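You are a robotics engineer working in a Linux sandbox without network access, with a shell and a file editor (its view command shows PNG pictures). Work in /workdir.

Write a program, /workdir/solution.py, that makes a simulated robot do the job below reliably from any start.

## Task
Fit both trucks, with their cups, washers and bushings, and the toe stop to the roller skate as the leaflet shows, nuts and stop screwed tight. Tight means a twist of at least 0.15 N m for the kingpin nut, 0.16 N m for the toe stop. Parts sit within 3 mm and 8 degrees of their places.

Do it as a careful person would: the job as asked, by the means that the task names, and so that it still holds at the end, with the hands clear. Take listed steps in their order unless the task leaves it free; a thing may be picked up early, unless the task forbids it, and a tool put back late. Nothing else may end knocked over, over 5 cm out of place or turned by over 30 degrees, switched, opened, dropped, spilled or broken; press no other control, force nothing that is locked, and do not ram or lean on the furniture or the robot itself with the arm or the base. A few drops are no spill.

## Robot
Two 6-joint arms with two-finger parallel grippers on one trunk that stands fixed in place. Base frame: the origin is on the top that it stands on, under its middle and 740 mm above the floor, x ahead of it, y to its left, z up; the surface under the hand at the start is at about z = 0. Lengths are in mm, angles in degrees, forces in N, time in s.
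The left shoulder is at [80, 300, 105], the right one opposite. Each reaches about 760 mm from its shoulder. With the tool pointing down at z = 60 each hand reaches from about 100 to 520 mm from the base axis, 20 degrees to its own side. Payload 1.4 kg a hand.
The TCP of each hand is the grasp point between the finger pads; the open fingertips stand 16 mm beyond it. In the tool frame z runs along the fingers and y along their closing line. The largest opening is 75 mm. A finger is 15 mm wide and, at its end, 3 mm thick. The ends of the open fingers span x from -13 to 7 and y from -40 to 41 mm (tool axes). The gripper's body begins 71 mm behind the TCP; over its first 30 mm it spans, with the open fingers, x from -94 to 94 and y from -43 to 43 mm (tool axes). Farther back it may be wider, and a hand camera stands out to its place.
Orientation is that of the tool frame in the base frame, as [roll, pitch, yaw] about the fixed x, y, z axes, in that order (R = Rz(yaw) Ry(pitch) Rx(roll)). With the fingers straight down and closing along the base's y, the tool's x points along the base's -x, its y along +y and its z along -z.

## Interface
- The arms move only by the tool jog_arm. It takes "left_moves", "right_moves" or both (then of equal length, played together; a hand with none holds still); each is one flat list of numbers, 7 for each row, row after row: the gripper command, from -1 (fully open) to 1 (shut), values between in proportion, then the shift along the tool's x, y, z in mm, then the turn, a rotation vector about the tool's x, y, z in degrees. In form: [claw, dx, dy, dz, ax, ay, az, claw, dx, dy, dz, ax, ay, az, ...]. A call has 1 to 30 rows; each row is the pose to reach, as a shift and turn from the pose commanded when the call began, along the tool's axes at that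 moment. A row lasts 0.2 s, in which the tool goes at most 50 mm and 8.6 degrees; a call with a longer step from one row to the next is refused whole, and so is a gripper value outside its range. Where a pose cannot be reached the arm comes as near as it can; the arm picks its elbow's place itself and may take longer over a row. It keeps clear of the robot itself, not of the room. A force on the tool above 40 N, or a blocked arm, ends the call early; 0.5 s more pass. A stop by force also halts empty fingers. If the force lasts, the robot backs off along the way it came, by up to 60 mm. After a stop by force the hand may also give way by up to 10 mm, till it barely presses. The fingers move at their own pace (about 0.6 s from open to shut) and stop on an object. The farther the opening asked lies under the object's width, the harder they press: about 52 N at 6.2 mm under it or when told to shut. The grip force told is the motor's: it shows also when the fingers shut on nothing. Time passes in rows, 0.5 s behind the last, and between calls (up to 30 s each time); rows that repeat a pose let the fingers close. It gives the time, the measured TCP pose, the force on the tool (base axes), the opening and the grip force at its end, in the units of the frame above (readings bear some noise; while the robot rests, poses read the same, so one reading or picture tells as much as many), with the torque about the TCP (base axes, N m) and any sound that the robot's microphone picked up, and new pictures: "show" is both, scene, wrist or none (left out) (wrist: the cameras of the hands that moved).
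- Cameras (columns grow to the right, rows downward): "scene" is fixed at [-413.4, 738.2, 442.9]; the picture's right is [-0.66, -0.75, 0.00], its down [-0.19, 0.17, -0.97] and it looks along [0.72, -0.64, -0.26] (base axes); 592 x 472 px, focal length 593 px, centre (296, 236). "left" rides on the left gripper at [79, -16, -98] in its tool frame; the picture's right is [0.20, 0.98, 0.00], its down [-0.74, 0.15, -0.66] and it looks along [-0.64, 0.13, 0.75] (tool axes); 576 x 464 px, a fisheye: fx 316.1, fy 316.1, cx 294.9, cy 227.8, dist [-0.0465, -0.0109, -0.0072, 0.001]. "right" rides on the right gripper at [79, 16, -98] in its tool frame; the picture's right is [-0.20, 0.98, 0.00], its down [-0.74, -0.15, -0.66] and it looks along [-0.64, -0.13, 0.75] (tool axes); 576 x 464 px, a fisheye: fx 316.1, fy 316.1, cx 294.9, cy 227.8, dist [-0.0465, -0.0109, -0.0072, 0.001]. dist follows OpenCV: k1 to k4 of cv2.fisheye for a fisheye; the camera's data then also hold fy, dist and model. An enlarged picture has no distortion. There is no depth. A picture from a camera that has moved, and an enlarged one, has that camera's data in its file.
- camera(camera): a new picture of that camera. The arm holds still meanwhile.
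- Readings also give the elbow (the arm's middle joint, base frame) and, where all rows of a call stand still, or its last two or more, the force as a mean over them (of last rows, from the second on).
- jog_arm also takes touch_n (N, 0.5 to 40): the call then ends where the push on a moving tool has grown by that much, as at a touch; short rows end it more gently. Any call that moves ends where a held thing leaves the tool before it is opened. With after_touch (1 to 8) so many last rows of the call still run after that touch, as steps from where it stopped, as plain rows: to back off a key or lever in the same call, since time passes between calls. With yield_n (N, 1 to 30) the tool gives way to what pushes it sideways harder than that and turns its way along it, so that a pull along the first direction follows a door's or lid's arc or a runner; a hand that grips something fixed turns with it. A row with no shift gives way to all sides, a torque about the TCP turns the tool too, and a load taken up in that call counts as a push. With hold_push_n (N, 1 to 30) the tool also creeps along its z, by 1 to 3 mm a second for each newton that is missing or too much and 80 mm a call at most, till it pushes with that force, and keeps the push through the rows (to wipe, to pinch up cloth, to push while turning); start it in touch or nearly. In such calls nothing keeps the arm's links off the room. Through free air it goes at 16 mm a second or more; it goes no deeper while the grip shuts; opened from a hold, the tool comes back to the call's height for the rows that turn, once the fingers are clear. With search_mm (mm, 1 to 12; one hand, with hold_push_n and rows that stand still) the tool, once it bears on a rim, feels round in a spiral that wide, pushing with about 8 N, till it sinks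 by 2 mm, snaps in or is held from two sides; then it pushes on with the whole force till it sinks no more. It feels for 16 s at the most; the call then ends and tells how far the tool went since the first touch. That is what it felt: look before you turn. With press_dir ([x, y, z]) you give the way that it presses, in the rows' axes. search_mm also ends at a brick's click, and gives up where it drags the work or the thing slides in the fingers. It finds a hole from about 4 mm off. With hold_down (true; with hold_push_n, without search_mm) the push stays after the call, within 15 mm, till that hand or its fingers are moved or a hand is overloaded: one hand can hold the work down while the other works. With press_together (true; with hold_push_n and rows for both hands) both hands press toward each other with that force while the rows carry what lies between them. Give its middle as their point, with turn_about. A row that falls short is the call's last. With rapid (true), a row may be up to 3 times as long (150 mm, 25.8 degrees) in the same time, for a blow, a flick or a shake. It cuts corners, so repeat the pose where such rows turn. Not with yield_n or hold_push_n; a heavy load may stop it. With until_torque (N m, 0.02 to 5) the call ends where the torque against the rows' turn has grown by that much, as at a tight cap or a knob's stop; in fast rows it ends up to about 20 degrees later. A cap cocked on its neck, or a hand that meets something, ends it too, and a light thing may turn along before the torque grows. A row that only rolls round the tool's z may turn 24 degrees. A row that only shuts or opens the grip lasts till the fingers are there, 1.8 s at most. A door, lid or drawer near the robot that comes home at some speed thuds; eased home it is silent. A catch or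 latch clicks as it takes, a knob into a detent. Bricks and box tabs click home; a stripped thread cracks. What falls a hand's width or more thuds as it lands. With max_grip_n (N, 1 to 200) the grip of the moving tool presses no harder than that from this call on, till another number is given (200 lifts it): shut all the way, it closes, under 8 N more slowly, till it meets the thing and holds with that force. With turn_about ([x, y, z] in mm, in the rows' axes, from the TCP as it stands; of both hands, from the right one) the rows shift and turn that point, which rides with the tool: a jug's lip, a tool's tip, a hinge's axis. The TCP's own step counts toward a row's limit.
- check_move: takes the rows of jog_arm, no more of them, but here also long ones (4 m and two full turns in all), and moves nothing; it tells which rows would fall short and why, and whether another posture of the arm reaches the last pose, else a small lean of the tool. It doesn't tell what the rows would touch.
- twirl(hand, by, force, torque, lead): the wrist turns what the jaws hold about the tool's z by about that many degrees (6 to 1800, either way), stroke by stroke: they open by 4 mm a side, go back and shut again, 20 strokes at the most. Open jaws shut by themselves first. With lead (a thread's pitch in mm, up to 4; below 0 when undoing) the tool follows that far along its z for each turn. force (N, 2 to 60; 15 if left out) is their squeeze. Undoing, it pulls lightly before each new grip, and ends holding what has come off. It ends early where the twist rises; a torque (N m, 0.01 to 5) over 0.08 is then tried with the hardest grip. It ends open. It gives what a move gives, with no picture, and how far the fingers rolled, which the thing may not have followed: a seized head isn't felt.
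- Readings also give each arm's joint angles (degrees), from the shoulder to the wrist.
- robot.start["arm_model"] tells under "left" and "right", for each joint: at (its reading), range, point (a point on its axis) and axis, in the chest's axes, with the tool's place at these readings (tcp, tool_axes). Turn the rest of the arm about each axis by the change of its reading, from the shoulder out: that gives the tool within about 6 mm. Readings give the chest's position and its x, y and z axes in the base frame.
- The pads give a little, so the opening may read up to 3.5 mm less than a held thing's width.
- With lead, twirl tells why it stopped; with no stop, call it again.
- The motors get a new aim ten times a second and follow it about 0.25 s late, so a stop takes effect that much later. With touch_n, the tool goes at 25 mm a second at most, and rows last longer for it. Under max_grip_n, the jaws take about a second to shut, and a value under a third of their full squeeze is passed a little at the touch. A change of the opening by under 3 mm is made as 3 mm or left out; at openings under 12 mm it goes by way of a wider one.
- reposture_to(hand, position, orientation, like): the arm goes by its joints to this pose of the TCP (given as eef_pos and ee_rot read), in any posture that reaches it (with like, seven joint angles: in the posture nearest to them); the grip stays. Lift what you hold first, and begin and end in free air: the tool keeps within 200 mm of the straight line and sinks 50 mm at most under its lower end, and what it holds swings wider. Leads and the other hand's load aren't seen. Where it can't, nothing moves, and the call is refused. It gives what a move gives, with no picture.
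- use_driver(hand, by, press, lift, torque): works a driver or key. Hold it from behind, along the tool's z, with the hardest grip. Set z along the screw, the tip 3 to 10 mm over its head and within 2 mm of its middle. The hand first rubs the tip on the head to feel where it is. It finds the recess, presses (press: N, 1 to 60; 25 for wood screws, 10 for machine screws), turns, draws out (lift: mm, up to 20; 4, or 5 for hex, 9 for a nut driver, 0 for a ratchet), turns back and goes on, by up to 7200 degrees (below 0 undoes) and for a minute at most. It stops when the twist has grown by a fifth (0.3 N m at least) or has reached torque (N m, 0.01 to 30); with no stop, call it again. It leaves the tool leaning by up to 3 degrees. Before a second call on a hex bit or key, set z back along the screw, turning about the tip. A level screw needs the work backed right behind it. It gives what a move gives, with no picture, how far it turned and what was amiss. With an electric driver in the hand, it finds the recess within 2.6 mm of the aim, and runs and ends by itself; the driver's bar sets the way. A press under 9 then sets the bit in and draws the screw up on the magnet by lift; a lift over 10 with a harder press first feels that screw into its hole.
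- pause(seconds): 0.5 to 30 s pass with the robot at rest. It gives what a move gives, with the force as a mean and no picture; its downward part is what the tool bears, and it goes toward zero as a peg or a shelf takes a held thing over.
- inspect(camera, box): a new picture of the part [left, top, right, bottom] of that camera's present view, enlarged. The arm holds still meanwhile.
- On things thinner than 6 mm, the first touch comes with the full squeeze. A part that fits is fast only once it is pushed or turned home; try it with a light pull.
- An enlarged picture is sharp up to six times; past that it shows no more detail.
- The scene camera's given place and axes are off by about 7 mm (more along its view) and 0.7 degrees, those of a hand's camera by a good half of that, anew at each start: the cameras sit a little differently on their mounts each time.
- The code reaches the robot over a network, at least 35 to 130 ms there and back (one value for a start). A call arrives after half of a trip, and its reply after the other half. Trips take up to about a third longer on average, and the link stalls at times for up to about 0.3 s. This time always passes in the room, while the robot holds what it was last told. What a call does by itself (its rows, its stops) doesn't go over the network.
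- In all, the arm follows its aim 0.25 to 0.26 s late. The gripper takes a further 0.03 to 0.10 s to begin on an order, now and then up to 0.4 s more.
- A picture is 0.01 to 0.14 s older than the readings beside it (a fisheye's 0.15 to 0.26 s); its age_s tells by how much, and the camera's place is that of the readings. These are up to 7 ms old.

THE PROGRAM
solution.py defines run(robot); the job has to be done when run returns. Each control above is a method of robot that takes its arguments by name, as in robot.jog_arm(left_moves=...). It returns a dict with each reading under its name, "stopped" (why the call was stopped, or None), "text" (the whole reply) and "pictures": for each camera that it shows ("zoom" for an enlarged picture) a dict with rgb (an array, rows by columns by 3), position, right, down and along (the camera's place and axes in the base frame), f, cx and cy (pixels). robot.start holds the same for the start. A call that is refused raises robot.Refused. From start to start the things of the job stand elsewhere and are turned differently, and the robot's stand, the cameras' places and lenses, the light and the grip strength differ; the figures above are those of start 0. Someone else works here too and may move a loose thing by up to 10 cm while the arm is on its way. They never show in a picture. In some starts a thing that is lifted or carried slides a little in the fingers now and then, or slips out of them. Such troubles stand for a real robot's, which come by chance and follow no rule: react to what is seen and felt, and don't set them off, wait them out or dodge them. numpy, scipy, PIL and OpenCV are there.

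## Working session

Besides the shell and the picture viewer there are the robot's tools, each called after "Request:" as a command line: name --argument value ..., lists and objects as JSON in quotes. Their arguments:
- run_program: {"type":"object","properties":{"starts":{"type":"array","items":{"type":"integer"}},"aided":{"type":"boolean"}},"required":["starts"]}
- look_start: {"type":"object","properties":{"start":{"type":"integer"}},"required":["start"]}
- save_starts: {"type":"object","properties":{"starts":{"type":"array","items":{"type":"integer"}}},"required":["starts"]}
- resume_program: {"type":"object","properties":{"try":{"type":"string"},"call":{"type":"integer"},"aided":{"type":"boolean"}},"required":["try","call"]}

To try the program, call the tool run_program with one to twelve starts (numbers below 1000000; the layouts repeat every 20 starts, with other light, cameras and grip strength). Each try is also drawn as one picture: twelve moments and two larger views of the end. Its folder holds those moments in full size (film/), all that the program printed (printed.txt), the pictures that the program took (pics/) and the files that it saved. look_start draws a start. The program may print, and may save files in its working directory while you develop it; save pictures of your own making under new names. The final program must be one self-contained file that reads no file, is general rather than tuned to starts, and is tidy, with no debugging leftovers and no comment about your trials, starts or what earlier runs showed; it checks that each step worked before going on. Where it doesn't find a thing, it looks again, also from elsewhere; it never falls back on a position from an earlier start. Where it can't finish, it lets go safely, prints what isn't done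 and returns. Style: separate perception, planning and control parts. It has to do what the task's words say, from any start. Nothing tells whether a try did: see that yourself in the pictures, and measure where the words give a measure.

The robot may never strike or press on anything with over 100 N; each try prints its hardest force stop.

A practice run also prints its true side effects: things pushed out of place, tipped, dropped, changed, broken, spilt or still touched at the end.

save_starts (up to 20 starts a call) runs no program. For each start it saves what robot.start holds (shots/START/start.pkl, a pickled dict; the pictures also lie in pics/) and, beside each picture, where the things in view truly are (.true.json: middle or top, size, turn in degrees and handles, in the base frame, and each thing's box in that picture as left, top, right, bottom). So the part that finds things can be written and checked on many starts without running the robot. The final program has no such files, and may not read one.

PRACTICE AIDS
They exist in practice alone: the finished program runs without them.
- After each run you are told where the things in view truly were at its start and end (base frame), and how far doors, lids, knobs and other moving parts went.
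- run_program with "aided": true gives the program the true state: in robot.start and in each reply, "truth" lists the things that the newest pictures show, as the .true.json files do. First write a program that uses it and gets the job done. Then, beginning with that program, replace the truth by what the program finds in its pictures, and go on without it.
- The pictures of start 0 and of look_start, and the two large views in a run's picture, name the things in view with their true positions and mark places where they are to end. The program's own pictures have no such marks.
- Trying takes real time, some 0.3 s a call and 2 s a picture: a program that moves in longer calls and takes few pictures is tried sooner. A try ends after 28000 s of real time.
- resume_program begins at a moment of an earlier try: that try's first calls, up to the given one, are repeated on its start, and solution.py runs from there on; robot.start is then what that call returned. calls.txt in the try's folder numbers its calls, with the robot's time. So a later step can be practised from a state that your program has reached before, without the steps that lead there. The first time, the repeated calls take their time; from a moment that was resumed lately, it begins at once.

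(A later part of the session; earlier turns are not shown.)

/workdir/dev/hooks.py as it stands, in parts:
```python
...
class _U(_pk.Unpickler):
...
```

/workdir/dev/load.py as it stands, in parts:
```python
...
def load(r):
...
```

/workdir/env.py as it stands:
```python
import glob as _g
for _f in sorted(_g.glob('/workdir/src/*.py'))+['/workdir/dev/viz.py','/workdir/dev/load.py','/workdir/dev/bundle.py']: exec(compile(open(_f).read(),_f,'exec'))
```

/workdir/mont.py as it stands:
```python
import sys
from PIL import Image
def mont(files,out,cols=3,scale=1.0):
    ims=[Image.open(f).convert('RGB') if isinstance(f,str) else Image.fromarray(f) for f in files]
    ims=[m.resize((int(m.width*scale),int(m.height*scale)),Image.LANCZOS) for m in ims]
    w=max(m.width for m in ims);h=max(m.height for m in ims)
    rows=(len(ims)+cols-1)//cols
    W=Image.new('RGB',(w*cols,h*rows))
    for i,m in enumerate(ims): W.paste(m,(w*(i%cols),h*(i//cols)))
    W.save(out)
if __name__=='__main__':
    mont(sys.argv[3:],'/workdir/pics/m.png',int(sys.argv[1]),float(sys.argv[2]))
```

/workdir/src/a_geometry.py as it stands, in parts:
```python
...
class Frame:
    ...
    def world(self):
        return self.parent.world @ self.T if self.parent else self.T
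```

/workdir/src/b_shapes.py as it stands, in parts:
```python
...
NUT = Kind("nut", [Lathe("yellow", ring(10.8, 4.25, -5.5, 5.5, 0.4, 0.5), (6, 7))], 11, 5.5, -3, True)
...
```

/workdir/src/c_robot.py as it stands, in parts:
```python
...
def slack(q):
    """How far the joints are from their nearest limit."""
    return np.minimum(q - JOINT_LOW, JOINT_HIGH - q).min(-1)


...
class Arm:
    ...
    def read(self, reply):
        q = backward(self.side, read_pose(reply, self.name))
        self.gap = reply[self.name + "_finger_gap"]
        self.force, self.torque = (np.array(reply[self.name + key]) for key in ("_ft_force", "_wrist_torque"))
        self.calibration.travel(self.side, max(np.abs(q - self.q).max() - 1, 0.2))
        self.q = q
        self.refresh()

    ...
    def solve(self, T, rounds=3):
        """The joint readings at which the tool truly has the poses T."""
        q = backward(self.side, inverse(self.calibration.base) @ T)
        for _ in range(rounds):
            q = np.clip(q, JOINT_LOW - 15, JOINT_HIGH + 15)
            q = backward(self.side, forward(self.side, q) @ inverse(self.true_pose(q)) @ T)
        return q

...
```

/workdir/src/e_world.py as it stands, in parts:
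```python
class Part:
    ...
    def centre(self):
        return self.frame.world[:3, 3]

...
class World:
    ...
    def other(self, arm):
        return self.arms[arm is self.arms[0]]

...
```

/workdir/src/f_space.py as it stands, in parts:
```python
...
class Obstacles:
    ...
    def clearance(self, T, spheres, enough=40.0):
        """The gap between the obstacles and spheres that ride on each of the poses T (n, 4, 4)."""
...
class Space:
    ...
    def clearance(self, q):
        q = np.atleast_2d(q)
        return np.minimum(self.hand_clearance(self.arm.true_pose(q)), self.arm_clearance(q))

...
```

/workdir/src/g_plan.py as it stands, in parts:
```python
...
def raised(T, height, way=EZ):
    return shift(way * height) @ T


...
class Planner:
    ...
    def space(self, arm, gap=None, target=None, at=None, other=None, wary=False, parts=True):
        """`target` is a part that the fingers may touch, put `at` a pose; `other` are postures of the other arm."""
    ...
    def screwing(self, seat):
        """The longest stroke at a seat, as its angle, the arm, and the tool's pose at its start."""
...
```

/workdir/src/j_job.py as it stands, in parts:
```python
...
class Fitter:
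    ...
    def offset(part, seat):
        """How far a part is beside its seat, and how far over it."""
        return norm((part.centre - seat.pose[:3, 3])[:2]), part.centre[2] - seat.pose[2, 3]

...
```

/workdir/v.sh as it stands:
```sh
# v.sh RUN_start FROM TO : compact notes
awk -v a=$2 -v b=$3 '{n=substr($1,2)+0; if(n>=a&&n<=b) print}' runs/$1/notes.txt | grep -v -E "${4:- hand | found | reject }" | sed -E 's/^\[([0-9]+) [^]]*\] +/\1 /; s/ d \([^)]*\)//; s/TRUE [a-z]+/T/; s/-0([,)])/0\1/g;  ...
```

Request:
run_program --starts '[40,41,43,44,47,48,51,53,55,57]' --aided true

```text
start 40: the program ran to its end; ended at 1230 s after 696 calls; force stops 0; side effects: none; picture: runs/017_start40/film.png
truly, at the start (base frame, mm): pivot cup middle [199.0, -3.0, 20.0], turned 143.0 degrees; cushion washer middle [223.0, 263.0, 23.0], turned -90.0 degrees; yellow bushing middle [180.0, 357.0, 6.0], turned -21.0 degrees; skate truck middle [394.0, 330.0, 26.0], turned -112.0 degrees; yellow bushing middle [227.0, 88.0, 18.0], turned 8.0 degrees; cushion washer middle [223.0, 318.0, 23.0], turned -90.0 degrees; pivot cup middle [263.0, -193.0, 20.0], turned 8.0 degrees; cushion washer middle [223.0, -227.0, 23.0], turned -90.0 degrees; yellow bushing middle [177.0, -79.0, 11.0], turned -91.0 degrees; skate truck middle [400.0, -317.0, 21.0], turned 60.0 degrees; yellow bushing middle [289.0, -229.0, 18.0], turned -14.0 degrees; cushion washer middle [223.0, -282.0, 23.0], turned -90.0 degrees; kingpin nut middle [219.0, 221.0, 18.0], turned 142.0 degrees; kingpin nut middle [179.0, 272.0, 11.0], turned -116.0 degrees; toe stop middle [183.0, -171.0, 19.0], turned -94.0 degrees; right wheel of the rear truck middle [443.0, 304.0, 39.0], turned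 to -8.9 degrees (shut 0.0, open 360.0)
truly, at the end (base frame, mm): pivot cup middle [318.0, 93.0, 211.0], turned -156.0 degrees; cushion washer middle [318.0, 56.0, 208.0], turned -67.0 degrees; skate truck middle [318.0, 71.0, 223.0], turned 87.0 degrees; yellow bushing middle [317.0, 57.0, 215.0], turned -35.0 degrees; cushion washer middle [318.0, 58.0, 240.0], turned 56.0 degrees; pivot cup middle [318.0, -47.0, 211.0], turned 42.0 degrees; cushion washer middle [317.0, -11.0, 208.0], turned -130.0 degrees; yellow bushing middle [319.0, -11.0, 215.0], turned 149.0 degrees; skate truck middle [318.0, -24.0, 223.0], turned -90.0 degrees; cushion washer middle [317.0, -11.0, 240.0], turned -109.0 degrees; kingpin nut middle [318.0, 57.0, 246.0], turned 13.0 degrees; kingpin nut middle [318.0, -11.0, 254.0], turned 171.0 degrees; toe stop middle [183.0, -171.0, 19.0], turned -94.0 degrees; skate leaflet middle [565.0, 288.0, 133.0], turned -89.0 degrees; right wheel of the rear truck middle [263.0, 84.0, 233.0], turned to -8.0 degrees (shut 0.0, open 360.0); left wheel of the rear truck middle [373.0, 79.0, 233.0], turned to -8.2 degrees (shut 0.0, open 360.0)
truly, parts that move: right wheel of the rear truck turns from 0 (shut) to 360 (open) degrees: -8.9 at the start, -9 to -8 on the way, -8 at the end; right wheel of the front truck turns from 0 (shut) to 360 (open) degrees: -16 at the start, -19.4 to -16 on the way, -19.4 at the end; left wheel of the rear truck turns from 0 (shut) to 360 (open) degrees: -8.9 at the start, -9.2 to -8.2 on the way, -8.2 at the end; left wheel of the front truck turns from 0 (shut) to 360 (open) degrees: -38.7 at the start, -57 to -38.7 on the way, -57 at the end
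Fitting the front cup: the right arm was stopped: stopped in row 4 (right hand): the held thing left the tool; the commanded pose is now the measured one.
Fitting the front lower bushing: a bushing lies otherwise than it seemed.
Fitting the front nut: the right arm was stopped: out of reach.
Fitting the front nut: the right arm was stopped: out of reach.
Fitting the front nut: the right arm was stopped: out of reach.
Fitting the front nut: the right arm has no way to go.
Fitting the front nut: the right arm has no way to go.
Fitting the front nut: the right arm has no way to go.
Fitting the front nut: the right arm has no way to go.
Fitting the front nut: the right arm has no way to go.
Stopping, as the front nut couldn't be fitted.
Not done: front nut, toe stop.

start 41: the program ran to its end; ended at 1176 s after 705 calls; force stops 0; side effects: none; picture: runs/017_start41/film.png
truly, at the start (base frame, mm): pivot cup middle [259.0, 50.0, 20.0], turned 34.0 degrees; cushion washer middle [223.0, 163.0, 23.0], turned -90.0 degrees; yellow bushing middle [228.0, 92.0, 18.0], turned 147.0 degrees; skate truck middle [367.0, 247.0, 22.0], turned 63.0 degrees; yellow bushing middle [283.0, 257.0, 12.0], turned -39.0 degrees; cushion washer middle [223.0, 218.0, 23.0], turned -90.0 degrees; pivot cup middle [221.0, -20.0, 20.0], turned 149.0 degrees; cushion washer middle [223.0, -327.0, 23.0], turned -90.0 degrees; yellow bushing middle [229.0, -84.0, 18.0], turned 115.0 degrees; skate truck middle [335.0, -432.0, 21.0], turned 36.0 degrees; yellow bushing middle [271.0, -407.0, 18.0], turned 104.0 degrees; cushion washer middle [223.0, -382.0, 23.0], turned -90.0 degrees; kingpin nut middle [178.0, 52.0, 11.0], turned -39.0 degrees; kingpin nut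 middle [285.0, 108.0, 18.0], turned -133.0 degrees; toe stop middle [210.0, -179.0, 31.0], turned -100.0 degrees; left wheel of the rear truck middle [417.0, 227.0, 40.0], turned to 2.3 degrees (shut 0.0, open 360.0)
truly, at the end (base frame, mm): pivot cup middle [317.0, -146.0, 212.0], turned 80.0 degrees; cushion washer middle [318.0, -43.0, 208.0], turned -30.0 degrees; yellow bushing middle [318.0, -110.0, 233.0], turned 84.0 degrees; skate truck middle [318.0, -30.0, 223.0], turned 86.0 degrees; yellow bushing middle [318.0, -44.0, 232.0], turned 148.0 degrees; cushion washer middle [318.0, -43.0, 240.0], turned -59.0 degrees; pivot cup middle [318.0, -7.0, 211.0], turned 76.0 degrees; cushion washer middle [319.0, -111.0, 240.0], turned -98.0 degrees; skate truck middle [317.0, -123.0, 224.0], turned -92.0 degrees; yellow bushing middle [318.0, -110.0, 216.0], turned 112.0 degrees; cushion washer middle [318.0, -110.0, 208.0], turned -90.0 degrees; kingpin nut middle [318.0, -111.0, 254.0], turned 102.0 degrees; kingpin nut middle [318.0, -43.0, 246.0], turned -65.0 degrees; toe stop middle [210.0, -179.0, 31.0], turned -100.0 degrees; right wheel of the front truck middle [372.0, -135.0, 235.0], turned to -27.8 degrees (shut 0.0, open 360.0); left wheel of the front truck middle [262.0, -132.0, 233.0], turned to -21.9 degrees (shut 0.0, open 360.0)
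truly, parts that move: left wheel of the rear truck turns from 0 (shut) to 360 (open) degrees: 2.3 at the start, -37.2 to 2.3 on the way, -37.2 at the end; right wheel of the front truck turns from 0 (shut) to 360 (open) degrees: -23.2 at the start, -27.8 to -23.2 on the way, -27.8 at the end; right wheel of the rear truck turns from 0 (shut) to 360 (open) degrees: 3.6 at the start, 1.3 to 4.7 on the way, 1.3 at the end; left wheel of the front truck turns from 0 (shut) to 360 (open) degrees: -7 at the start, -23 to -7 on the way, -21.9 at the end
Fitting the rear truck: something is in the way of a truck.
Fitting the front nut: the right arm has no way to go.
Fitting the front nut: the right arm has no way to go.
Fitting the front nut: the right arm has no way to go.
Fitting the front nut: the right arm has no way to go.
Fitting the front nut: the right arm has no way to go.
Fitting the front nut: the right arm has no way to go.
Fitting the front nut: the right arm has no way to go.
Fitting the front nut: the right arm has no way to go.
Stopping, as the front nut couldn't be fitted.
Not done: front nut, toe stop.

start 43: the program ran to its end; ended at 884 s after 547 calls; force stops 0; side effects: none; picture: runs/017_start43/film.png
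truly, at the start (base frame, mm): pivot cup middle [283.0, -53.0, 20.0], turned 12.0 degrees; cushion washer middle [273.0, 213.0, 23.0], turned -90.0 degrees; yellow bushing middle [275.0, 110.0, 18.0], turned 107.0 degrees; skate truck middle [376.0, 365.0, 14.0], turned -70.0 degrees; yellow bushing middle [216.0, 23.0, 10.0], turned -100.0 degrees; cushion washer middle [273.0, 268.0, 23.0], turned -90.0 degrees; pivot cup middle [250.0, -18.0, 20.0], turned -122.0 degrees; cushion washer middle [273.0, -277.0, 23.0], turned -90.0 degrees; yellow bushing middle [336.0, -189.0, 18.0], turned -132.0 degrees; skate truck middle [489.0, -280.0, 22.0], turned 30.0 degrees; yellow bushing middle [436.0, -349.0, 18.0], turned -179.0 degrees; cushion washer middle [273.0, -332.0, 23.0], turned -90.0 degrees; kingpin nut middle [229.0, -125.0, 11.0], turned -113.0 degrees; kingpin nut middle [324.0, 105.0, 18.0], turned 150.0 degrees; toe stop middle [380.0, -297.0, 31.0], turned 76.0 degrees; left wheel of the rear truck middle [326.0, 341.0, 27.0], turned to -117.2 degrees (shut 0.0, open 360.0)
truly, at the end (base frame, mm): cushion washer middle [368.0, -61.0, 240.0], turned -57.0 degrees; yellow bushing middle [368.0, 8.0, 232.0], turned 45.0 degrees; skate truck middle [368.0, 19.0, 223.0], turned 91.0 degrees; yellow bushing middle [368.0, -61.0, 232.0], turned 169.0 degrees; cushion washer middle [368.0, 8.0, 240.0], turned -55.0 degrees; pivot cup middle [368.0, 43.0, 211.0], turned -93.0 degrees; cushion washer middle [368.0, -61.0, 208.0], turned -115.0 degrees; yellow bushing middle [368.0, -60.0, 215.0], turned -150.0 degrees; skate truck middle [369.0, -74.0, 223.0], turned -90.0 degrees; yellow bushing middle [368.0, 7.0, 215.0], turned 170.0 degrees;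 cushion washer middle [369.0, 7.0, 208.0], turned 26.0 degrees; kingpin nut middle [229.0, -125.0, 11.0], turned -112.0 degrees; kingpin nut middle [368.0, 7.0, 254.0], turned 112.0 degrees; toe stop middle [380.0, -297.0, 31.0], turned 76.0 degrees; left wheel of the front truck middle [314.0, -84.0, 233.0], turned to -18.6 degrees (shut 0.0, open 360.0); right wheel of the front truck middle [424.0, -85.0, 233.0], turned to -5.6 degrees (shut 0.0, open 360.0)
truly, parts that move: left wheel of the rear truck turns from 0 (shut) to 360 (open) degrees: -117.2 at the start, -121.3 to -117.2 on the way, -121.2 at the end; right wheel of the front truck turns from 0 (shut) to 360 (open) degrees: 2.3 at the start, -5.6 to 4.1 on the way, -5.6 at the end; left wheel of the front truck turns from 0 (shut) to 360 (open) degrees: 3.7 at the start, -19.2 to 3.7 on the way, -18.6 at the end; right wheel of the rear truck turns from 0 (shut) to 360 (open) degrees: -34 at the start, -36.9 to -32.1 on the way, -32.6 at the end
Fitting the rear lower bushing: a bushing was moved.
Fitting the rear nut: the left arm has no way to go.
Fitting the rear nut: the left arm has no way to go.
Fitting the rear nut: the left arm has no way to go.
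Fitting the rear nut: the left arm has no way to go.
Fitting the rear nut: the left arm has no way to go.
Fitting the rear nut: the left arm has no way to go.
Fitting the rear nut: the left arm has no way to go.
Fitting the rear nut: the left arm has no way to go.
Stopping, as the rear nut couldn't be fitted.
Not done: rear nut, front nut, toe stop.

start 44: the program ran to its end; ended at 916 s after 573 calls; force stops 0; side effects: none; picture: runs/017_start44/film.png
truly, at the start (base frame, mm): pivot cup middle [304.0, 222.0, 20.0], turned -16.0 degrees; cushion washer middle [273.0, 313.0, 23.0], turned -90.0 degrees; yellow bushing middle [327.0, 264.0, 18.0], turned -51.0 degrees; skate truck middle [472.0, 354.0, 26.0], turned -155.0 degrees; yellow bushing middle [214.0, 381.0, 6.0], turned -68.0 degrees; cushion washer middle [273.0, 368.0, 23.0], turned -90.0 degrees; pivot cup middle [429.0, -256.0, 20.0], turned 179.0 degrees; cushion washer middle [273.0, -177.0, 23.0], turned -90.0 degrees; yellow bushing middle [211.0, -109.0, 6.0], turned -121.0 degrees; skate truck middle [413.0, -177.0, 32.0], turned -90.0 degrees; yellow bushing middle [251.0, -1.0, 18.0], turned 175.0 degrees; cushion washer middle [273.0, -232.0, 23.0], turned -90.0 degrees; kingpin nut middle [265.0, 259.0, 18.0], turned 117.0 degrees; kingpin nut middle [242.0, 57.0, 18.0], turned 34.0 degrees; toe stop middle [308.0, -87.0, 31.0], turned 12.0 degrees; right wheel of the rear truck middle [490.0, 302.0, 39.0], turned to -7.8 degrees (shut 0.0, open 360.0)
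truly, at the end (base frame, mm): pivot cup middle [368.0, 143.0, 211.0], turned -8.0 degrees; cushion washer middle [368.0, 39.0, 208.0], turned -60.0 degrees; yellow bushing middle [368.0, 39.0, 215.0], turned -36.0 degrees; skate truck middle [368.0, 120.0, 223.0], turned 90.0 degrees; yellow bushing middle [368.0, 106.0, 232.0], turned -54.0 degrees; cushion washer middle [367.0, 107.0, 208.0], turned 152.0 degrees; pivot cup middle [368.0, 3.0, 211.0], turned -138.0 degrees; cushion washer middle [368.0, 107.0, 240.0], turned 1.0 degrees; yellow bushing middle [368.0, 40.0, 232.0], turned -48.0 degrees; skate truck middle [368.0, 26.0, 223.0], turned -91.0 degrees; yellow bushing middle [368.0, 108.0, 215.0], turned 158.0 degrees; cushion washer middle [368.0, 39.0, 240.0], turned -126.0 degrees; kingpin nut middle [265.0, 259.0, 18.0], turned 117.0 degrees; kingpin nut middle [368.0, 107.0, 254.0], turned -175.0 degrees; toe stop middle [308.0, -87.0, 31.0], turned 12.0 degrees; right wheel of the rear truck middle [313.0, 131.0, 233.0], turned to -13.3 degrees (shut 0.0, open 360.0)
truly, parts that move: right wheel of the rear truck turns from 0 (shut) to 360 (open) degrees: -7.8 at the start, -13.3 to -7.3 on the way, -13.3 at the end; left wheel of the front truck turns from 0 (shut) to 360 (open) degrees: -0 at the start, -0.7 to -0 on the way, -0.7 at the end; right wheel of the front truck turns from 0 (shut) to 360 (open) degrees: -0 at the start, -0.7 to -0 on the way, -0.7 at the end; left wheel of the rear truck turns from 0 (shut) to 360 (open) degrees: -7.8 at the start, -13.6 to -7.8 on the way, -13.6 at the end
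Fitting the rear cup: a cup was moved.
Fitting the rear nut: the rear nut isn't to be seen in the hand.
Fitting the rear nut: the rear nut isn't to be seen in the hand.
Fitting the rear nut: the left arm has no way to go.
Fitting the rear nut: the left arm has no way to go.
Fitting the rear nut: the left arm has no way to go.
Fitting the rear nut: the left arm has no way to go.
Fitting the rear nut: the left arm has no way to go.
Fitting the rear nut: the left arm has no way to go.
Stopping, as the rear nut couldn't be fitted.
Not done: rear nut, front nut, toe stop.

start 47: the program ran to its end; ended at 1061 s after 666 calls; force stops 0; side effects: rs nut1 is still touched; picture: runs/017_start47/film.png
truly, at the start (base frame, mm): pivot cup middle [251.0, 269.0, 20.0], turned 79.0 degrees; cushion washer middle [223.0, 363.0, 23.0], turned -90.0 degrees; yellow bushing middle [239.0, 308.0, 18.0], turned 112.0 degrees; skate truck middle [371.0, 423.0, 26.0], turned 83.0 degrees; yellow bushing middle [291.0, 472.0, 10.0], turned -16.0 degrees; cushion washer middle [223.0, 418.0, 23.0], turned -90.0 degrees; pivot cup middle [191.0, -68.0, 20.0], turned 32.0 degrees; cushion washer middle [223.0, -127.0, 23.0], turned -90.0 degrees; yellow bushing middle [169.0, 41.0, 10.0], turned 80.0 degrees; skate truck middle [391.0, -176.0, 26.0], turned -87.0 degrees; yellow bushing middle [478.0, -120.0, 6.0], turned -107.0 degrees; cushion washer middle [223.0, -182.0, 23.0], turned -90.0 degrees; kingpin nut middle [175.0, 96.0, 10.0], turned -81.0 degrees; toe stop middle [280.0, -139.0, 31.0], turned 135.0 degrees; left wheel of the rear truck middle [426.0, 421.0, 39.0], turned to -1.0 degrees (shut 0.0, open 360.0); right wheel of the front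 truck middle [446.0, -180.0, 39.0], turned to -7.5 degrees (shut 0.0, open 360.0)
truly, at the end (base frame, mm): pivot cup middle [318.0, 193.0, 211.0], turned 111.0 degrees; skate truck middle [318.0, 171.0, 223.0], turned 90.0 degrees; yellow bushing middle [318.0, 88.0, 215.0], turned -160.0 degrees; pivot cup middle [318.0, 52.0, 211.0], turned 50.0 degrees; cushion washer middle [319.0, 89.0, 208.0], turned -21.0 degrees; yellow bushing middle [169.0, 41.0, 10.0], turned 80.0 degrees; skate truck middle [318.0, 75.0, 223.0], turned -90.0 degrees; yellow bushing middle [317.0, 157.0, 232.0], turned -123.0 degrees; cushion washer middle [223.0, -182.0, 23.0], turned -90.0 degrees; kingpin nut middle [209.0, 202.0, 18.0], turned 85.0 degrees; kingpin nut middle [317.0, 89.0, 261.0], turned 115.0 degrees; toe stop middle [280.0, -139.0, 31.0], turned 135.0 degrees; left wheel of the front truck middle [263.0, 65.0, 233.0], turned to -8.4 degrees (shut 0.0, open 360.0); right wheel of the front truck middle [373.0, 65.0, 233.0], turned to -34.8 degrees (shut 0.0, open 360.0); right wheel of the rear truck middle [263.0, 181.0, 233.0], turned to 13.6 degrees (shut 0.0, open 360.0); left wheel of the rear truck middle [373.0, 182.0, 233.0], turned to -26.0 degrees (shut 0.0, open 360.0)
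truly, parts that move: left wheel of the rear truck turns from 0 (shut) to 360 (open) degrees: -1 at the start, -26 to -1 on the way, -26 at the end; right wheel of the front truck turns from 0 (shut) to 360 (open) degrees: -7.5 at the start, -34.8 to -4.7 on the way, -34.8 at the end; left wheel of the front truck turns from 0 (shut) to 360 (open) degrees: -7.4 at the start, -8.4 to -4.7 on the way, -8.4 at the end; right wheel of the rear truck turns from 0 (shut) to 360 (open) degrees: -1 at the start, -1 to 16 on the way, 13.6 at the end
Fitting the front lower washer: the left arm was stopped: stopped in row 13 (left hand): the held thing left the tool; the commanded pose is now the measured one.
Fitting the front truck: a truck was moved.
Fitting the front truck: a truck was moved.
Fitting the front truck: a truck was moved.
Fitting the front truck: a truck was moved.
Fitting the front upper bushing: a bushing lies otherwise than it seemed.
Fitting the front upper bushing: a bushing was moved.
Fitting the front upper bushing: no bushing can be reached.
Fitting the front upper bushing: no bushing can be reached.
Fitting the front upper bushing: a bushing was moved.
Fitting the front upper bushing: a bushing was moved.
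Fitting the front upper bushing: a bushing lies otherwise than it seemed.
Fitting the front upper bushing: the front upper bushing isn't to be seen in the hand.

start 48: the program ran to its end; ended at 698 s after 398 calls; force stops 0; side effects: none; picture: runs/017_start48/film.png
truly, at the start (base frame, mm): pivot cup middle [222.0, 8.0, 20.0], turned -128.0 degrees; cushion washer middle [223.0, 263.0, 23.0], turned -90.0 degrees; yellow bushing middle [271.0, 263.0, 18.0], turned -90.0 degrees; skate truck middle [399.0, 339.0, 22.0], turned -9.0 degrees; cushion washer middle [223.0, 318.0, 23.0], turned -90.0 degrees; pivot cup middle [189.0, -93.0, 20.0], turned 75.0 degrees; cushion washer middle [223.0, -227.0, 23.0], turned -90.0 degrees; yellow bushing middle [405.0, -309.0, 18.0], turned 97.0 degrees; skate truck middle [363.0, -227.0, 32.0], turned -90.0 degrees; yellow bushing middle [304.0, -287.0, 18.0], turned -90.0 degrees; cushion washer middle [223.0, -282.0, 23.0], turned -90.0 degrees; kingpin nut middle [178.0, 115.0, 11.0], turned -136.0 degrees; kingpin nut middle [204.0, 54.0, 18.0], turned 58.0 degrees; toe stop middle [179.0, -151.0, 19.0], turned 69.0 degrees; left wheel of the rear truck middle [397.0, 285.0, 40.0], turned to -29.4 degrees (shut 0.0, open 360.0); right wheel of the front truck middle [418.0, -238.0, 42.0], turned to -0.0 degrees (shut 0.0, open 360.0)
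truly, at the end (base frame, mm): pivot cup middle [320.0, 93.0, 212.0], turned 174.0 degrees; skate truck middle [318.0, 70.0, 224.0], turned 85.0 degrees; yellow bushing middle [179.0, 335.0, 11.0], turned 76.0 degrees; cushion washer middle [223.0, 318.0, 23.0], turned -90.0 degrees; cushion washer middle [317.0, -11.0, 208.0], turned -139.0 degrees; skate truck middle [317.0, -24.0, 223.0], turned -90.0 degrees; yellow bushing middle [317.0, 57.0, 233.0], turned 32.0 degrees; cushion washer middle [223.0, -282.0, 23.0], turned -90.0 degrees; kingpin nut middle [178.0, 115.0, 11.0], turned -137.0 degrees; kingpin nut middle [204.0, 54.0, 18.0], turned 58.0 degrees; toe stop middle [179.0, -151.0, 19.0], turned 69.0 degrees; skate leaflet middle [578.0, 293.0, 133.0], turned -92.0 degrees; right wheel of the rear truck middle [264.0, 86.0, 235.0], turned to -228.2 degrees (shut 0.0, open 360.0); left wheel of the rear truck middle [374.0, 76.0, 232.0], turned to -36.1 degrees (shut 0.0, open 360.0); right wheel of the front truck middle [372.0, -35.0, 233.0], turned to -0.6 degrees (shut 0.0, open 360.0); roller skate middle [318.0, 16.0, 132.0], turned -90.0 degrees
truly, parts that move: left wheel of the rear truck turns from 0 (shut) to 360 (open) degrees: -29.4 at the start, -36.5 to -27.2 on the way, -36.1 at the end; right wheel of the front truck turns from 0 (shut) to 360 (open) degrees: -0 at the start, -0.6 to -0 on the way, -0.6 at the end; left wheel of the front truck turns from 0 (shut) to 360 (open) degrees: -0 at the start, -0 to -0 on the way, -0 at the end; right wheel of the rear truck turns from 0 (shut) to 360 (open) degrees: -5.6 at the start, -228.2 to -5.6 on the way, -228.2 at the end
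Fitting the rear cup: a cup was moved.
Fitting the front upper bushing: no bushing can be reached.
Fitting the front upper bushing: no bushing can be reached.
Fitting the front upper bushing: no bushing can be reached.
Fitting the front upper bushing: no bushing can be reached.
Fitting the front upper bushing: no bushing can be reached.
Fitting the front upper bushing: no bushing can be reached.
Fitting the front upper bushing: no bushing can be reached.
Fitting the front upper bushing: the right arm was stopped: out of reach.
Stopping, as the front upper bushing couldn't be fitted.
Not done: front upper bushing, rear upper washer, front upper washer, rear nut, front nut, toe stop.

start 51: the program ran to its end; ended at 1370 s after 767 calls; force stops 0; side effects: none; picture: runs/017_start51/film.png
truly, at the start (base frame, mm): pivot cup middle [202.0, -104.0, 20.0], turned 118.0 degrees; cushion washer middle [223.0, 263.0, 23.0], turned -90.0 degrees; yellow bushing middle [209.0, 28.0, 18.0], turned 140.0 degrees; skate truck middle [393.0, 320.0, 22.0], turned 2.0 degrees; yellow bushing middle [286.0, 374.0, 6.0], turned 22.0 degrees; cushion washer middle [223.0, 318.0, 23.0], turned -90.0 degrees; pivot cup middle [282.0, 164.0, 20.0], turned 135.0 degrees; cushion washer middle [223.0, -227.0, 23.0], turned -90.0 degrees; yellow bushing middle [375.0, -309.0, 18.0], turned 33.0 degrees; skate truck middle [363.0, -227.0, 32.0], turned -90.0 degrees; yellow bushing middle [416.0, -294.0, 18.0], turned 103.0 degrees; cushion washer middle [223.0, -282.0, 23.0], turned -90.0 degrees; kingpin nut middle [226.0, 204.0, 18.0], turned -149.0 degrees; kingpin nut middle [222.0, -37.0, 18.0], turned -31.0 degrees; toe stop middle [270.0, -167.0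, 31.0], turned 75.0 degrees; left wheel of the rear truck middle [400.0, 267.0, 40.0], turned to -29.5 degrees (shut 0.0, open 360.0)
truly, at the end (base frame, mm): pivot cup middle [317.0, -47.0, 211.0], turned 128.0 degrees; cushion washer middle [317.0, 57.0, 208.0], turned -66.0 degrees; yellow bushing middle [318.0, 57.0, 215.0], turned 138.0 degrees; skate truck middle [318.0, 70.0, 223.0], turned 89.0 degrees; yellow bushing middle [317.0, -10.0, 215.0], turned 8.0 degrees; cushion washer middle [317.0, 57.0, 240.0], turned 157.0 degrees; pivot cup middle [318.0, 93.0, 211.0], turned 176.0 degrees; cushion washer middle [317.0, -10.0, 208.0], turned -130.0 degrees; yellow bushing middle [317.0, -11.0, 232.0], turned 127.0 degrees; skate truck middle [316.0, -24.0, 223.0], turned -90.0 degrees; yellow bushing middle [317.0, 57.0, 232.0], turned 173.0 degrees; cushion washer middle [317.0, -11.0, 240.0], turned -113.0 degrees; kingpin nut middle [318.0, 57.0, 246.0], turned 150.0 degrees; kingpin nut middle [317.0, -11.0, 246.0], turned 15.0 degrees; toe stop middle [317.0, -83.0, 232.0], turned 148.0 degrees; skate leaflet middle [562.0, 289.0, 133.0], turned -90.0 degrees
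truly, parts that move: left wheel of the rear truck turns from 0 (shut) to 360 (open) degrees: -29.5 at the start, -41.2 to -29.4 on the way, -40.6 at the end; right wheel of the front truck turns from 0 (shut) to 360 (open) degrees: -0 at the start, -0 to 0.3 on the way, 0.2 at the end; left wheel of the front truck turns from 0 (shut) to 360 (open) degrees: -0 at the start, -0 to 0.3 on the way, 0.2 at the end; right wheel of the rear truck turns from 0 (shut) to 360 (open) degrees: -6.9 at the start, -6.9 to -0.5 on the way, -1.1 at the end
Fitting the rear lower bushing: a bushing lies otherwise than it seemed.
Fitting the front lower bushing: a bushing lies otherwise than it seemed.
All parts are fitted and tight.

start 53: the program ran to its end; ended at 846 s after 531 calls; force stops 0; side effects: none; picture: runs/017_start53/film.png
truly, at the start (base frame, mm): pivot cup middle [247.0, 325.0, 7.0], turned 175.0 degrees; cushion washer middle [273.0, 213.0, 23.0], turned -90.0 degrees; yellow bushing middle [248.0, 138.0, 18.0], turned -4.0 degrees; skate truck middle [413.0, 203.0, 32.0], turned 90.0 degrees; yellow bushing middle [321.0, 268.0, 18.0], turned -90.0 degrees; cushion washer middle [273.0, 268.0, 23.0], turned -90.0 degrees; pivot cup middle [230.0, -332.0, 8.0], turned -117.0 degrees; cushion washer middle [273.0, -277.0, 23.0], turned -90.0 degrees; yellow bushing middle [487.0, -346.0, 18.0], turned 21.0 degrees; skate truck middle [413.0, -277.0, 32.0], turned -90.0 degrees; yellow bushing middle [229.0, -134.0, 11.0], turned -98.0 degrees; cushion washer middle [273.0, -332.0, 23.0], turned -90.0 degrees; kingpin nut middle [258.0, -4.0, 18.0], turned 93.0 degrees; kingpin nut middle [294.0, 125.0, 18.0], turned 65.0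 degrees; toe stop middle [425.0, -353.0, 31.0], turned -114.0 degrees; left wheel of the front truck middle [358.0, -288.0, 42.0], turned to -0.0 degrees (shut 0.0, open 360.0)
truly, at the end (base frame, mm): pivot cup middle [368.0, 43.0, 211.0], turned -3.0 degrees; cushion washer middle [368.0, 7.0, 240.0], turned -40.0 degrees; yellow bushing middle [367.0, 7.0, 215.0], turned -65.0 degrees; skate truck middle [367.0, 20.0, 223.0], turned 90.0 degrees; cushion washer middle [368.0, -61.0, 240.0], turned -58.0 degrees; cushion washer middle [368.0, 7.0, 208.0], turned 12.0 degrees; yellow bushing middle [367.0, 7.0, 232.0], turned 152.0 degrees; skate truck middle [368.0, -74.0, 223.0], turned -90.0 degrees; kingpin nut middle [258.0, -4.0, 18.0], turned 93.0 degrees; kingpin nut middle [368.0, 7.0, 253.0], turned 76.0 degrees; toe stop middle [425.0, -353.0, 31.0], turned -114.0 degrees; left wheel of the front truck middle [313.0, -85.0, 233.0], turned to -0.8 degrees (shut 0.0, open 360.0); right wheel of the front truck middle [423.0, -85.0, 233.0], turned to -0.8 degrees (shut 0.0, open 360.0); skate leaflet middle [619.0, 254.0, 133.0], turned -87.0 degrees; right wheel of the rear truck middle [313.0, 31.0, 233.0], turned to -0.5 degrees (shut 0.0, open 360.0); left wheel of the rear truck middle [422.0, 30.0, 233.0], turned to -0.5 degrees (shut 0.0, open 360.0)
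truly, parts that move: left wheel of the front truck turns from 0 (shut) to 360 (open) degrees: -0 at the start, -0.9 to -0 on the way, -0.8 at the end; left wheel of the rear truck turns from 0 (shut) to 360 (open) degrees: -0 at the start, -0.6 to -0 on the way, -0.5 at the end; right wheel of the rear truck turns from 0 (shut) to 360 (open) degrees: -0 at the start, -0.6 to -0 on the way, -0.5 at the end; right wheel of the front truck turns from 0 (shut) to 360 (open) degrees: -0 at the start, -0.9 to -0 on the way, -0.8 at the end
Fitting the rear lower bushing: a bushing lies otherwise than it seemed.
Fitting the rear upper bushing: a bushing was moved.
Fitting the front upper bushing: the left arm doesn't reach that far.
Fitting the front upper bushing: the left arm doesn't reach that far.
Fitting the rear nut: the left arm has no way to go.
Fitting the rear nut: the left arm has no way to go.
Fitting the rear nut: the left arm has no way to go.
Fitting the rear nut: the left arm has no way to go.
Fitting the rear nut: the left arm has no way to go.
Fitting the rear nut: the left arm has no way to go.
Fitting the rear nut: the left arm has no way to go.
Fitting the rear nut: the left arm has no way to go.
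Stopping, as the rear nut couldn't be fitted.
Not done: rear nut, front nut, toe stop.

start 55: the program ran to its end; ended at 733 s after 438 calls; force stops 0; side effects: none; picture: runs/017_start55/film.png
truly, at the start (base frame, mm): pivot cup middle [209.0, 73.0, 20.0], turned -150.0 degrees; cushion washer middle [223.0, 213.0, 23.0], turned -90.0 degrees; yellow bushing middle [170.0, 305.0, 10.0], turned 69.0 degrees; skate truck middle [403.0, 283.0, 26.0], turned -108.0 degrees; yellow bushing middle [268.0, 135.0, 18.0], turned -12.0 degrees; cushion washer middle [223.0, 268.0, 23.0], turned -90.0 degrees; pivot cup middle [295.0, -289.0, 20.0], turned 53.0 degrees; cushion washer middle [223.0, -277.0, 23.0], turned -90.0 degrees; yellow bushing middle [266.0, -174.0, 18.0], turned 147.0 degrees; skate truck middle [366.0, -341.0, 26.0], turned -87.0 degrees; yellow bushing middle [265.0, -218.0, 18.0], turned -44.0 degrees; cushion washer middle [223.0, -332.0, 23.0], turned -90.0 degrees; kingpin nut middle [199.0, -27.0, 18.0], turned 89.0 degrees; toe stop middle [124.0, -198.0, 19.0], turned -170.0 degrees; left wheel of the rear truck middle [349.0, 296.0, 39.0], turned to -10.7 degrees (shut 0.0, open 360.0); right wheel of the front truck middle [421.0, -344.0, 39.0], turned to -1.0 degrees (shut 0.0, open 360.0)
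truly, at the end (base frame, mm): pivot cup middle [318.0, 43.0, 211.0], turned 176.0 degrees; yellow bushing middle [164.0, 316.0, 10.0], turned 81.0 degrees; skate truck middle [318.0, 20.0, 223.0], turned 91.0 degrees; cushion washer middle [223.0, 268.0, 23.0], turned -90.0 degrees; cushion washer middle [223.0, -277.0, 23.0], turned -90.0 degrees; yellow bushing middle [318.0, 8.0, 232.0], turned 129.0 degrees; skate truck middle [318.0, -74.0, 223.0], turned -90.0 degrees; yellow bushing middle [318.0, -61.0, 215.0], turned -103.0 degrees; kingpin nut middle [204.0, 146.0, 18.0], turned -162.0 degrees; kingpin nut middle [199.0, -27.0, 18.0], turned 89.0 degrees; toe stop middle [124.0, -198.0, 19.0], turned -170.0 degrees; right wheel of the rear truck middle [263.0, 29.0, 233.0], turned to -30.2 degrees (shut 0.0, open 360.0); left wheel of the rear truck middle [373.0, 32.0, 233.0], turned to -13.2 degrees (shut 0.0, open 360.0); roller skate middle [318.0, -35.0, 132.0], turned -90.0 degrees; skate leaflet middle [573.0, 240.0, 133.0], turned -89.0 degrees; skate kit board middle [318.0, -32.0, 21.0], turned -90.0 degrees
truly, parts that move: left wheel of the rear truck turns from 0 (shut) to 360 (open) degrees: -10.7 at the start, -13.2 to -10.7 on the way, -13.2 at the end; right wheel of the front truck turns from 0 (shut) to 360 (open) degrees: -1 at the start, -19.6 to -0.1 on the way, -19.6 at the end; left wheel of the front truck turns from 0 (shut) to 360 (open) degrees: -1 at the start, -3.2 to -0.1 on the way, -3.2 at the end; right wheel of the rear truck turns from 0 (shut) to 360 (open) degrees: -10.7 at the start, -35.5 to -10.7 on the way, -30.2 at the end
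Fitting the rear cup: a cup was moved.
Fitting the front upper bushing: the left arm was stopped: out of reach.
Fitting the front upper bushing: the right arm was stopped: out of reach.
Fitting the front upper bushing: the right arm was stopped: out of reach.
Fitting the front upper bushing: the right arm was stopped: out of reach.
Fitting the front upper bushing: the right hand doesn't hold a bushing as it should.
Fitting the front upper bushing: the right arm was stopped: out of reach.
Fitting the front upper bushing: the left arm has no way to go.
Fitting the front upper bushing: the right arm has no way to go.
Stopping, as the front upper bushing couldn't be fitted.

start 57: the program ran to its end; ended at 1029 s after 561 calls; force stops 0; side effects: none; picture: runs/017_start57/film.png
truly, at the start (base frame, mm): pivot cup middle [253.0, 368.0, 7.0], turned -4.0 degrees; cushion washer middle [223.0, 263.0, 23.0], turned -90.0 degrees; yellow bushing middle [209.0, 207.0, 18.0], turned -93.0 degrees; skate truck middle [374.0, 365.0, 21.0], turned -137.0 degrees; yellow bushing middle [203.0, 99.0, 18.0], turned 99.0 degrees; cushion washer middle [223.0, 318.0, 23.0], turned -90.0 degrees; pivot cup middle [257.0, 204.0, 20.0], turned 176.0 degrees; cushion washer middle [223.0, -227.0, 23.0], turned -90.0 degrees; yellow bushing middle [373.0, -328.0, 10.0], turned 0.0 degrees; skate truck middle [363.0, -227.0, 32.0], turned -90.0 degrees; yellow bushing middle [309.0, -289.0, 18.0], turned -43.0 degrees; cushion washer middle [223.0, -282.0, 23.0], turned -90.0 degrees; kingpin nut middle [225.0, 22.0, 18.0], turned -121.0 degrees; kingpin nut middle [178.0, -14.0, 11.0], turned 45.0 degrees; toe stop middle [125.0, -155.0, 19.0], turned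 -8.0 degrees; right wheel of the rear truck middle [408.0, 324.0, 40.0], turned to -20.0 degrees (shut 0.0, open 360.0)
truly, at the end (base frame, mm): cushion washer middle [318.0, 57.0, 208.0], turned 180.0 degrees; yellow bushing middle [319.0, -11.0, 215.0], turned -179.0 degrees; skate truck middle [318.0, 70.0, 223.0], turned 89.0 degrees; yellow bushing middle [317.0, 57.0, 215.0], turned 45.0 degrees; pivot cup middle [318.0, 93.0, 211.0], turned -139.0 degrees; cushion washer middle [318.0, -10.0, 208.0], turned -136.0 degrees; yellow bushing middle [318.0, 57.0, 232.0], turned -159.0 degrees; skate truck middle [319.0, -24.0, 223.0], turned -90.0 degrees; yellow bushing middle [318.0, -11.0, 232.0], turned -49.0 degrees; cushion washer middle [319.0, -11.0, 240.0], turned -106.0 degrees; kingpin nut middle [318.0, 57.0, 246.0], turned -157.0 degrees; kingpin nut middle [318.0, -11.0, 253.0], turned -111.0 degrees; toe stop middle [125.0, -155.0, 19.0], turned -8.0 degrees; skate leaflet middle [576.0, 271.0, 133.0], turned -88.0 degrees; left wheel of the rear truck middle [373.0, 80.0, 233.0], turned to -1.7 degrees (shut 0.0, open 360.0); right wheel of the rear truck middle [263.0, 81.0, 233.0], turned to -14.6 degrees (shut 0.0, open 360.0)
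truly, parts that move: right wheel of the rear truck turns from 0 (shut) to 360 (open) degrees: -20 at the start, -20 to -13.4 on the way, -14.6 at the end; right wheel of the front truck turns from 0 (shut) to 360 (open) degrees: -0 at the start, -0.8 to -0 on the way, -0.7 at the end; left wheel of the front truck turns from 0 (shut) to 360 (open) degrees: -0 at the start, -3 to -0 on the way, -2.1 at the end; left wheel of the rear truck turns from 0 (shut) to 360 (open) degrees: -0.3 at the start, -1.7 to -0.3 on the way, -1.7 at the end
Fitting the front lower bushing: a bushing lies otherwise than it seemed.
Fitting the front upper bushing: a bushing lies otherwise than it seemed.
Fitting the front nut: the right arm has no way to go.
Fitting the front nut: the right arm has no way to go.
Fitting the front nut: the right arm has no way to go.
Fitting the front nut: the right arm has no way to go.
Fitting the front nut: the right arm has no way to go.
Fitting the front nut: the right arm has no way to go.
Fitting the front nut: the right arm has no way to go.
Fitting the front nut: the right arm has no way to go.
Stopping, as the front nut couldn't be fitted.
Not done: front nut, toe stop.
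```

```bash
cd /workdir; for s in 43 41 57 53; do echo == $s; grep -n -E "TIGHTEN|TROUBLE" runs/017_start$s/notes.txt | head -6 | cut -c1-150; done; sh v.sh 017_start43 525 545
```

```text
== 43
94:[203 318s 642] TROUBLE a bushing was moved fit fetch pick confirm
221:[546 876s 1725] TIGHTEN
222:[546 876s 1725] TROUBLE the left arm has no way to go run fit tighten travel
223:[546 876s 1725] TIGHTEN
224:[546 876s 1725] TROUBLE the left arm has no way to go run fit tighten travel
225:[546 876s 1725] TIGHTEN
== 41
141:[305 490s 1019] TROUBLE something is in the way of a truck run fit fetch pick
247:[609 986s 2152] TIGHTEN
291:[704 1170s 2864] TIGHTEN
292:[705 1176s 2869] TROUBLE the right arm has no way to go run fit tighten travel
293:[705 1176s 2869] TIGHTEN
294:[705 1176s 2870] TROUBLE the right arm has no way to go run fit tighten travel
== 57
98:[203 343s 662] TROUBLE a bushing lies otherwise than it seemed fit fetch pick confirm
152:[355 601s 1148] TROUBLE a bushing lies otherwise than it seemed fit fetch pick confirm
198:[477 830s 1767] TIGHTEN
238:[560 1021s 2537] TIGHTEN
239:[560 1021s 2538] TROUBLE the right arm has no way to go run fit tighten travel
240:[560 1021s 2538] TIGHTEN
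== 53
89:[170 265s 588] TROUBLE a bushing lies otherwise than it seemed fit fetch pick confirm
143:[311 495s 1042] TROUBLE a bushing was moved fit fetch pick confirm
167:[379 610s 1252] TROUBLE the left arm doesn't reach that far fit place settle follow
177:[403 645s 1312] TROUBLE the left arm doesn't reach that far fit place settle follow
227:[530 838s 1746] TIGHTEN
228:[530 838s 1746] TROUBLE the left arm has no way to go run fit tighten travel
528 held 19.5 (-0.1,.5,-0.1,.3,-0.0,-0.9) (.10,.12,.09)
533 seen (.29,.45) (.6,.5) nut(-1.0,38.2,265.7) t2 T(0,0,0) t1
537 seen (.25,.33) (.6,.5) nut(.1,38.8,259.3) t0 T(0,0,0) t1
540 seen (.28,.36) (.6,.4) nut(-0.1,39.0,254.0) t1 T(0,0,0) t0
543 letgo nut(-0.3,38.4,253.3) t2 F (-1,2,-1) 19.1
```

```bash
cd /workdir && cat dev/cp.py dev/load.py; ls runs/017_start43/cp*
```

```text
exec(open('/workdir/env.py').read());exec(open('/workdir/dev/rec.py').read());exec(open('/workdir/dev/hooks.py').read())
class _R: n=0;t=0;truth=[]
Rec.me=_R()
def note(*a): print(*a)
import pickle,glob,sys,time,json,os
sys.path.insert(0,'/workdir')
from mont import mont
np.set_printoptions(precision=2,suppress=True,linewidth=200)
class LazyPic(dict):
    def __getitem__(s,k):
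        return cv2.imread(dict.__getitem__(s,'file'))[...,::-1].copy() if k=='rgb' else dict.__getitem__(s,k)
def rundir(r): return glob.glob('/workdir/runs/%03d_*'%r)[0] if isinstance(r,int) else r
def load(r):
    d=rundir(r);L=[]
    with open(d+'/log.pkl','rb') as f:
        while True:
            try: L.append(pickle.load(f))
            except EOFError: break
    if isinstance(L[0],list): L=[dict(e,r=dict(e['r'],pictures=e['pics'])) for e in L[0] if 'pics' in e]
    F={c:sorted(glob.glob(d+'/pics/*_%s.png'%c),key=lambda f:int(os.path.basename(f).split('_')[0])) for c in ('left','right','scene','zoom')}
    for e in L[::-1]:
        if isinstance(e['r'],dict):
            for c,p in list(e['r']['pictures'].items()): e['r']['pictures'][c]=LazyPic(p,file=F[c].pop() if F[c] else None)
    return L
def campose(p): return pose(Rotation.from_matrix(np.array([p['right'],p['down'],p['along']]).T).as_matrix(),p['position'])
def readpose(r,h): return pose(Rotation.from_euler('xyz',r[h+'_ee_rot'],degrees=True).as_matrix(),r[h+'_eef_pos'])
runs/017_start43/cp_0032.pkl
runs/017_start43/cp_0063.pkl
runs/017_start43/cp_0102.pkl
runs/017_start43/cp_0163.pkl
runs/017_start43/cp_0195.pkl
runs/017_start43/cp_0235.pkl
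runs/017_start43/cp_0264.pkl
runs/017_start43/cp_0324.pkl
runs/017_start43/cp_0393.pkl
runs/017_start43/cp_0424.pkl
runs/017_start43/cp_0455.pkl
runs/017_start43/cp_0486.pkl
runs/017_start43/cp_0515.pkl
runs/017_start43/cp_0546.pkl
```

```bash
cd /workdir && cat > a1.py <<'E'
exec(open('dev/cp.py').read())
np.set_printoptions(precision=1,suppress=True,linewidth=200)
import glob
for s in (43,41,57,53,44,40):
    n,f=_U(open(sorted(glob.glob('runs/017_start%d/cp_*'%s))[-1],'rb')).load()
    part=[p for p in f.world.parts if p.seat and p.kind is NUT];part=max(part,key=lambda p:p.centre[2]);seat=part.seat
    angle,arm,T=f.planner.screwing(seat);h=f.offset(part,seat)[1]
    q=arm.solve(raised(T,h+30));sp=f.planner.space(arm,35,other=f.world.other(arm).q,wary=True)
    print(s,n,angle,arm.name,h,arm.q,q,[round(slack(arm.solve(raised(T,x))),1) for x in (0,8,20,30,38)],sp.clearance(np.array([arm.q,q])),f.world.other(arm).q)
E
python3 a1.py; sh v.sh 017_start40 685 700; tail -12 runs/017_start40/calls.txt | cut -c1-200
```

```text
43 546 108 left 6.8845682326443125 [ 32.5  23.8  42.9  82.3  52.6 -49.4] [ 57.4  33.   26.8  95.9 138.4  55.9] [np.float64(8.7), np.float64(6.0), np.float64(1.4), np.float64(-3.3), np.float64(-90.0)] [18.7 23.1] [-9.7  0.2 95.1 75.  90.  -0.1]
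41 705 108 right 7.134348967881948 [-10.2  -0.2  94.7  74.9  89.8  -0.4] [ 16.8   5.5  66.8  90.3  41.6 -69.6] [np.float64(7.5), np.float64(5.5), np.float64(2.4), np.float64(-0.3), np.float64(-2.6)] [40.  23.2] [-10.    0.6  94.4  75.1  90.3  -0.1]
57 560 114 right 6.8872915441133955 [ 60.5  14.3  54.6  81.2 128.4  48.7] [ 30.4  19.   52.1  89.2  34.6 -70.5] [np.float64(10.1), np.float64(7.9), np.float64(4.4), np.float64(1.2), np.float64(-1.6)] [15.9 23.2] [-9.9 -0.3 95.3 74.8 89.9  0.2]
53 530 114 left 7.004946248732125 [ 31.7  24.7  40.7  84.   47.5 -53.4] [ 58.1  30.2  30.2  92.8 136.4  61.3] [np.float64(10.7), np.float64(8.1), np.float64(3.7), np.float64(-0.7), np.float64(-5.5)] [14.4 23.3] [-10.   -0.2  94.7  75.   89.7   0. ]
44 572 114 left 6.750256592474528 [ 20.9  10.8  57.4  84.3  55.2 -46.4] [ 49.   12.   57.8  88.4 137.5  67. ] [np.float64(10.1), np.float64(8.0), np.float64(4.7), np.float64(1.7), np.float64(-0.8)] [14.7 23.1] [-10.   -0.2  95.1  74.9  89.8  -0.2]
40 695 108 right 7.256150327198867 [ 30.5 -14.7 110.   18.2  45.2 -21. ] [ 32.   18.6  50.5  88.7  42.2 -63.5] [np.float64(10.9), np.float64(8.6), np.float64(5.0), np.float64(1.8), np.float64(-1.0)] [16.2 23.2] [-9.8 -0.3 94.4 75.1 90.6  0. ]
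686 WIDE l True .36 (.7,-0.7,-1.0)
686 seen (.46,.32) (.5,.4) nut(-0.0,-28.9,261.0) t0 T(0,0,0) t1
689 seen (.39,.37) (.6,.4) nut(.0,-28.5,253.8) t2 T(0,-1,0) t0
692 letgo nut(.1,-28.5,253.6) t2 F (1,1,1) 20.7
695 seen (.41) (.5) nut(-0.1,-28.9,253.6) t1 T(0,0,0) t0
695 TIGHTEN
695 TROUBLE the right arm has no way to go run fit tighten travel
695 TIGHTEN
695 TROUBLE the right arm has no way to go run fit tighten travel
695 TIGHTEN
695 TROUBLE the right arm has no way to go run fit tighten travel
695 TIGHTEN
695 TROUBLE the right arm has no way to go run fit tighten travel
695 TIGHTEN
695 TROUBLE the right arm has no way to go run fit tighten travel
695 TROUBLE the front nut couldn't be fitted <module> run run fit
696 END
685 1208.3 s inspect
686 1208.4 s inspect
687 1211.1 s jog_arm
688 1211.2 s inspect
689 1211.3 s inspect
690 1213.2 s jog_arm
691 1218.6 s jog_arm
692 1219.8 s jog_arm
693 1221.2 s jog_arm
694 1222.4 s jog_arm
695 1222.5 s inspect
696 1230.1 s jog_arm
```

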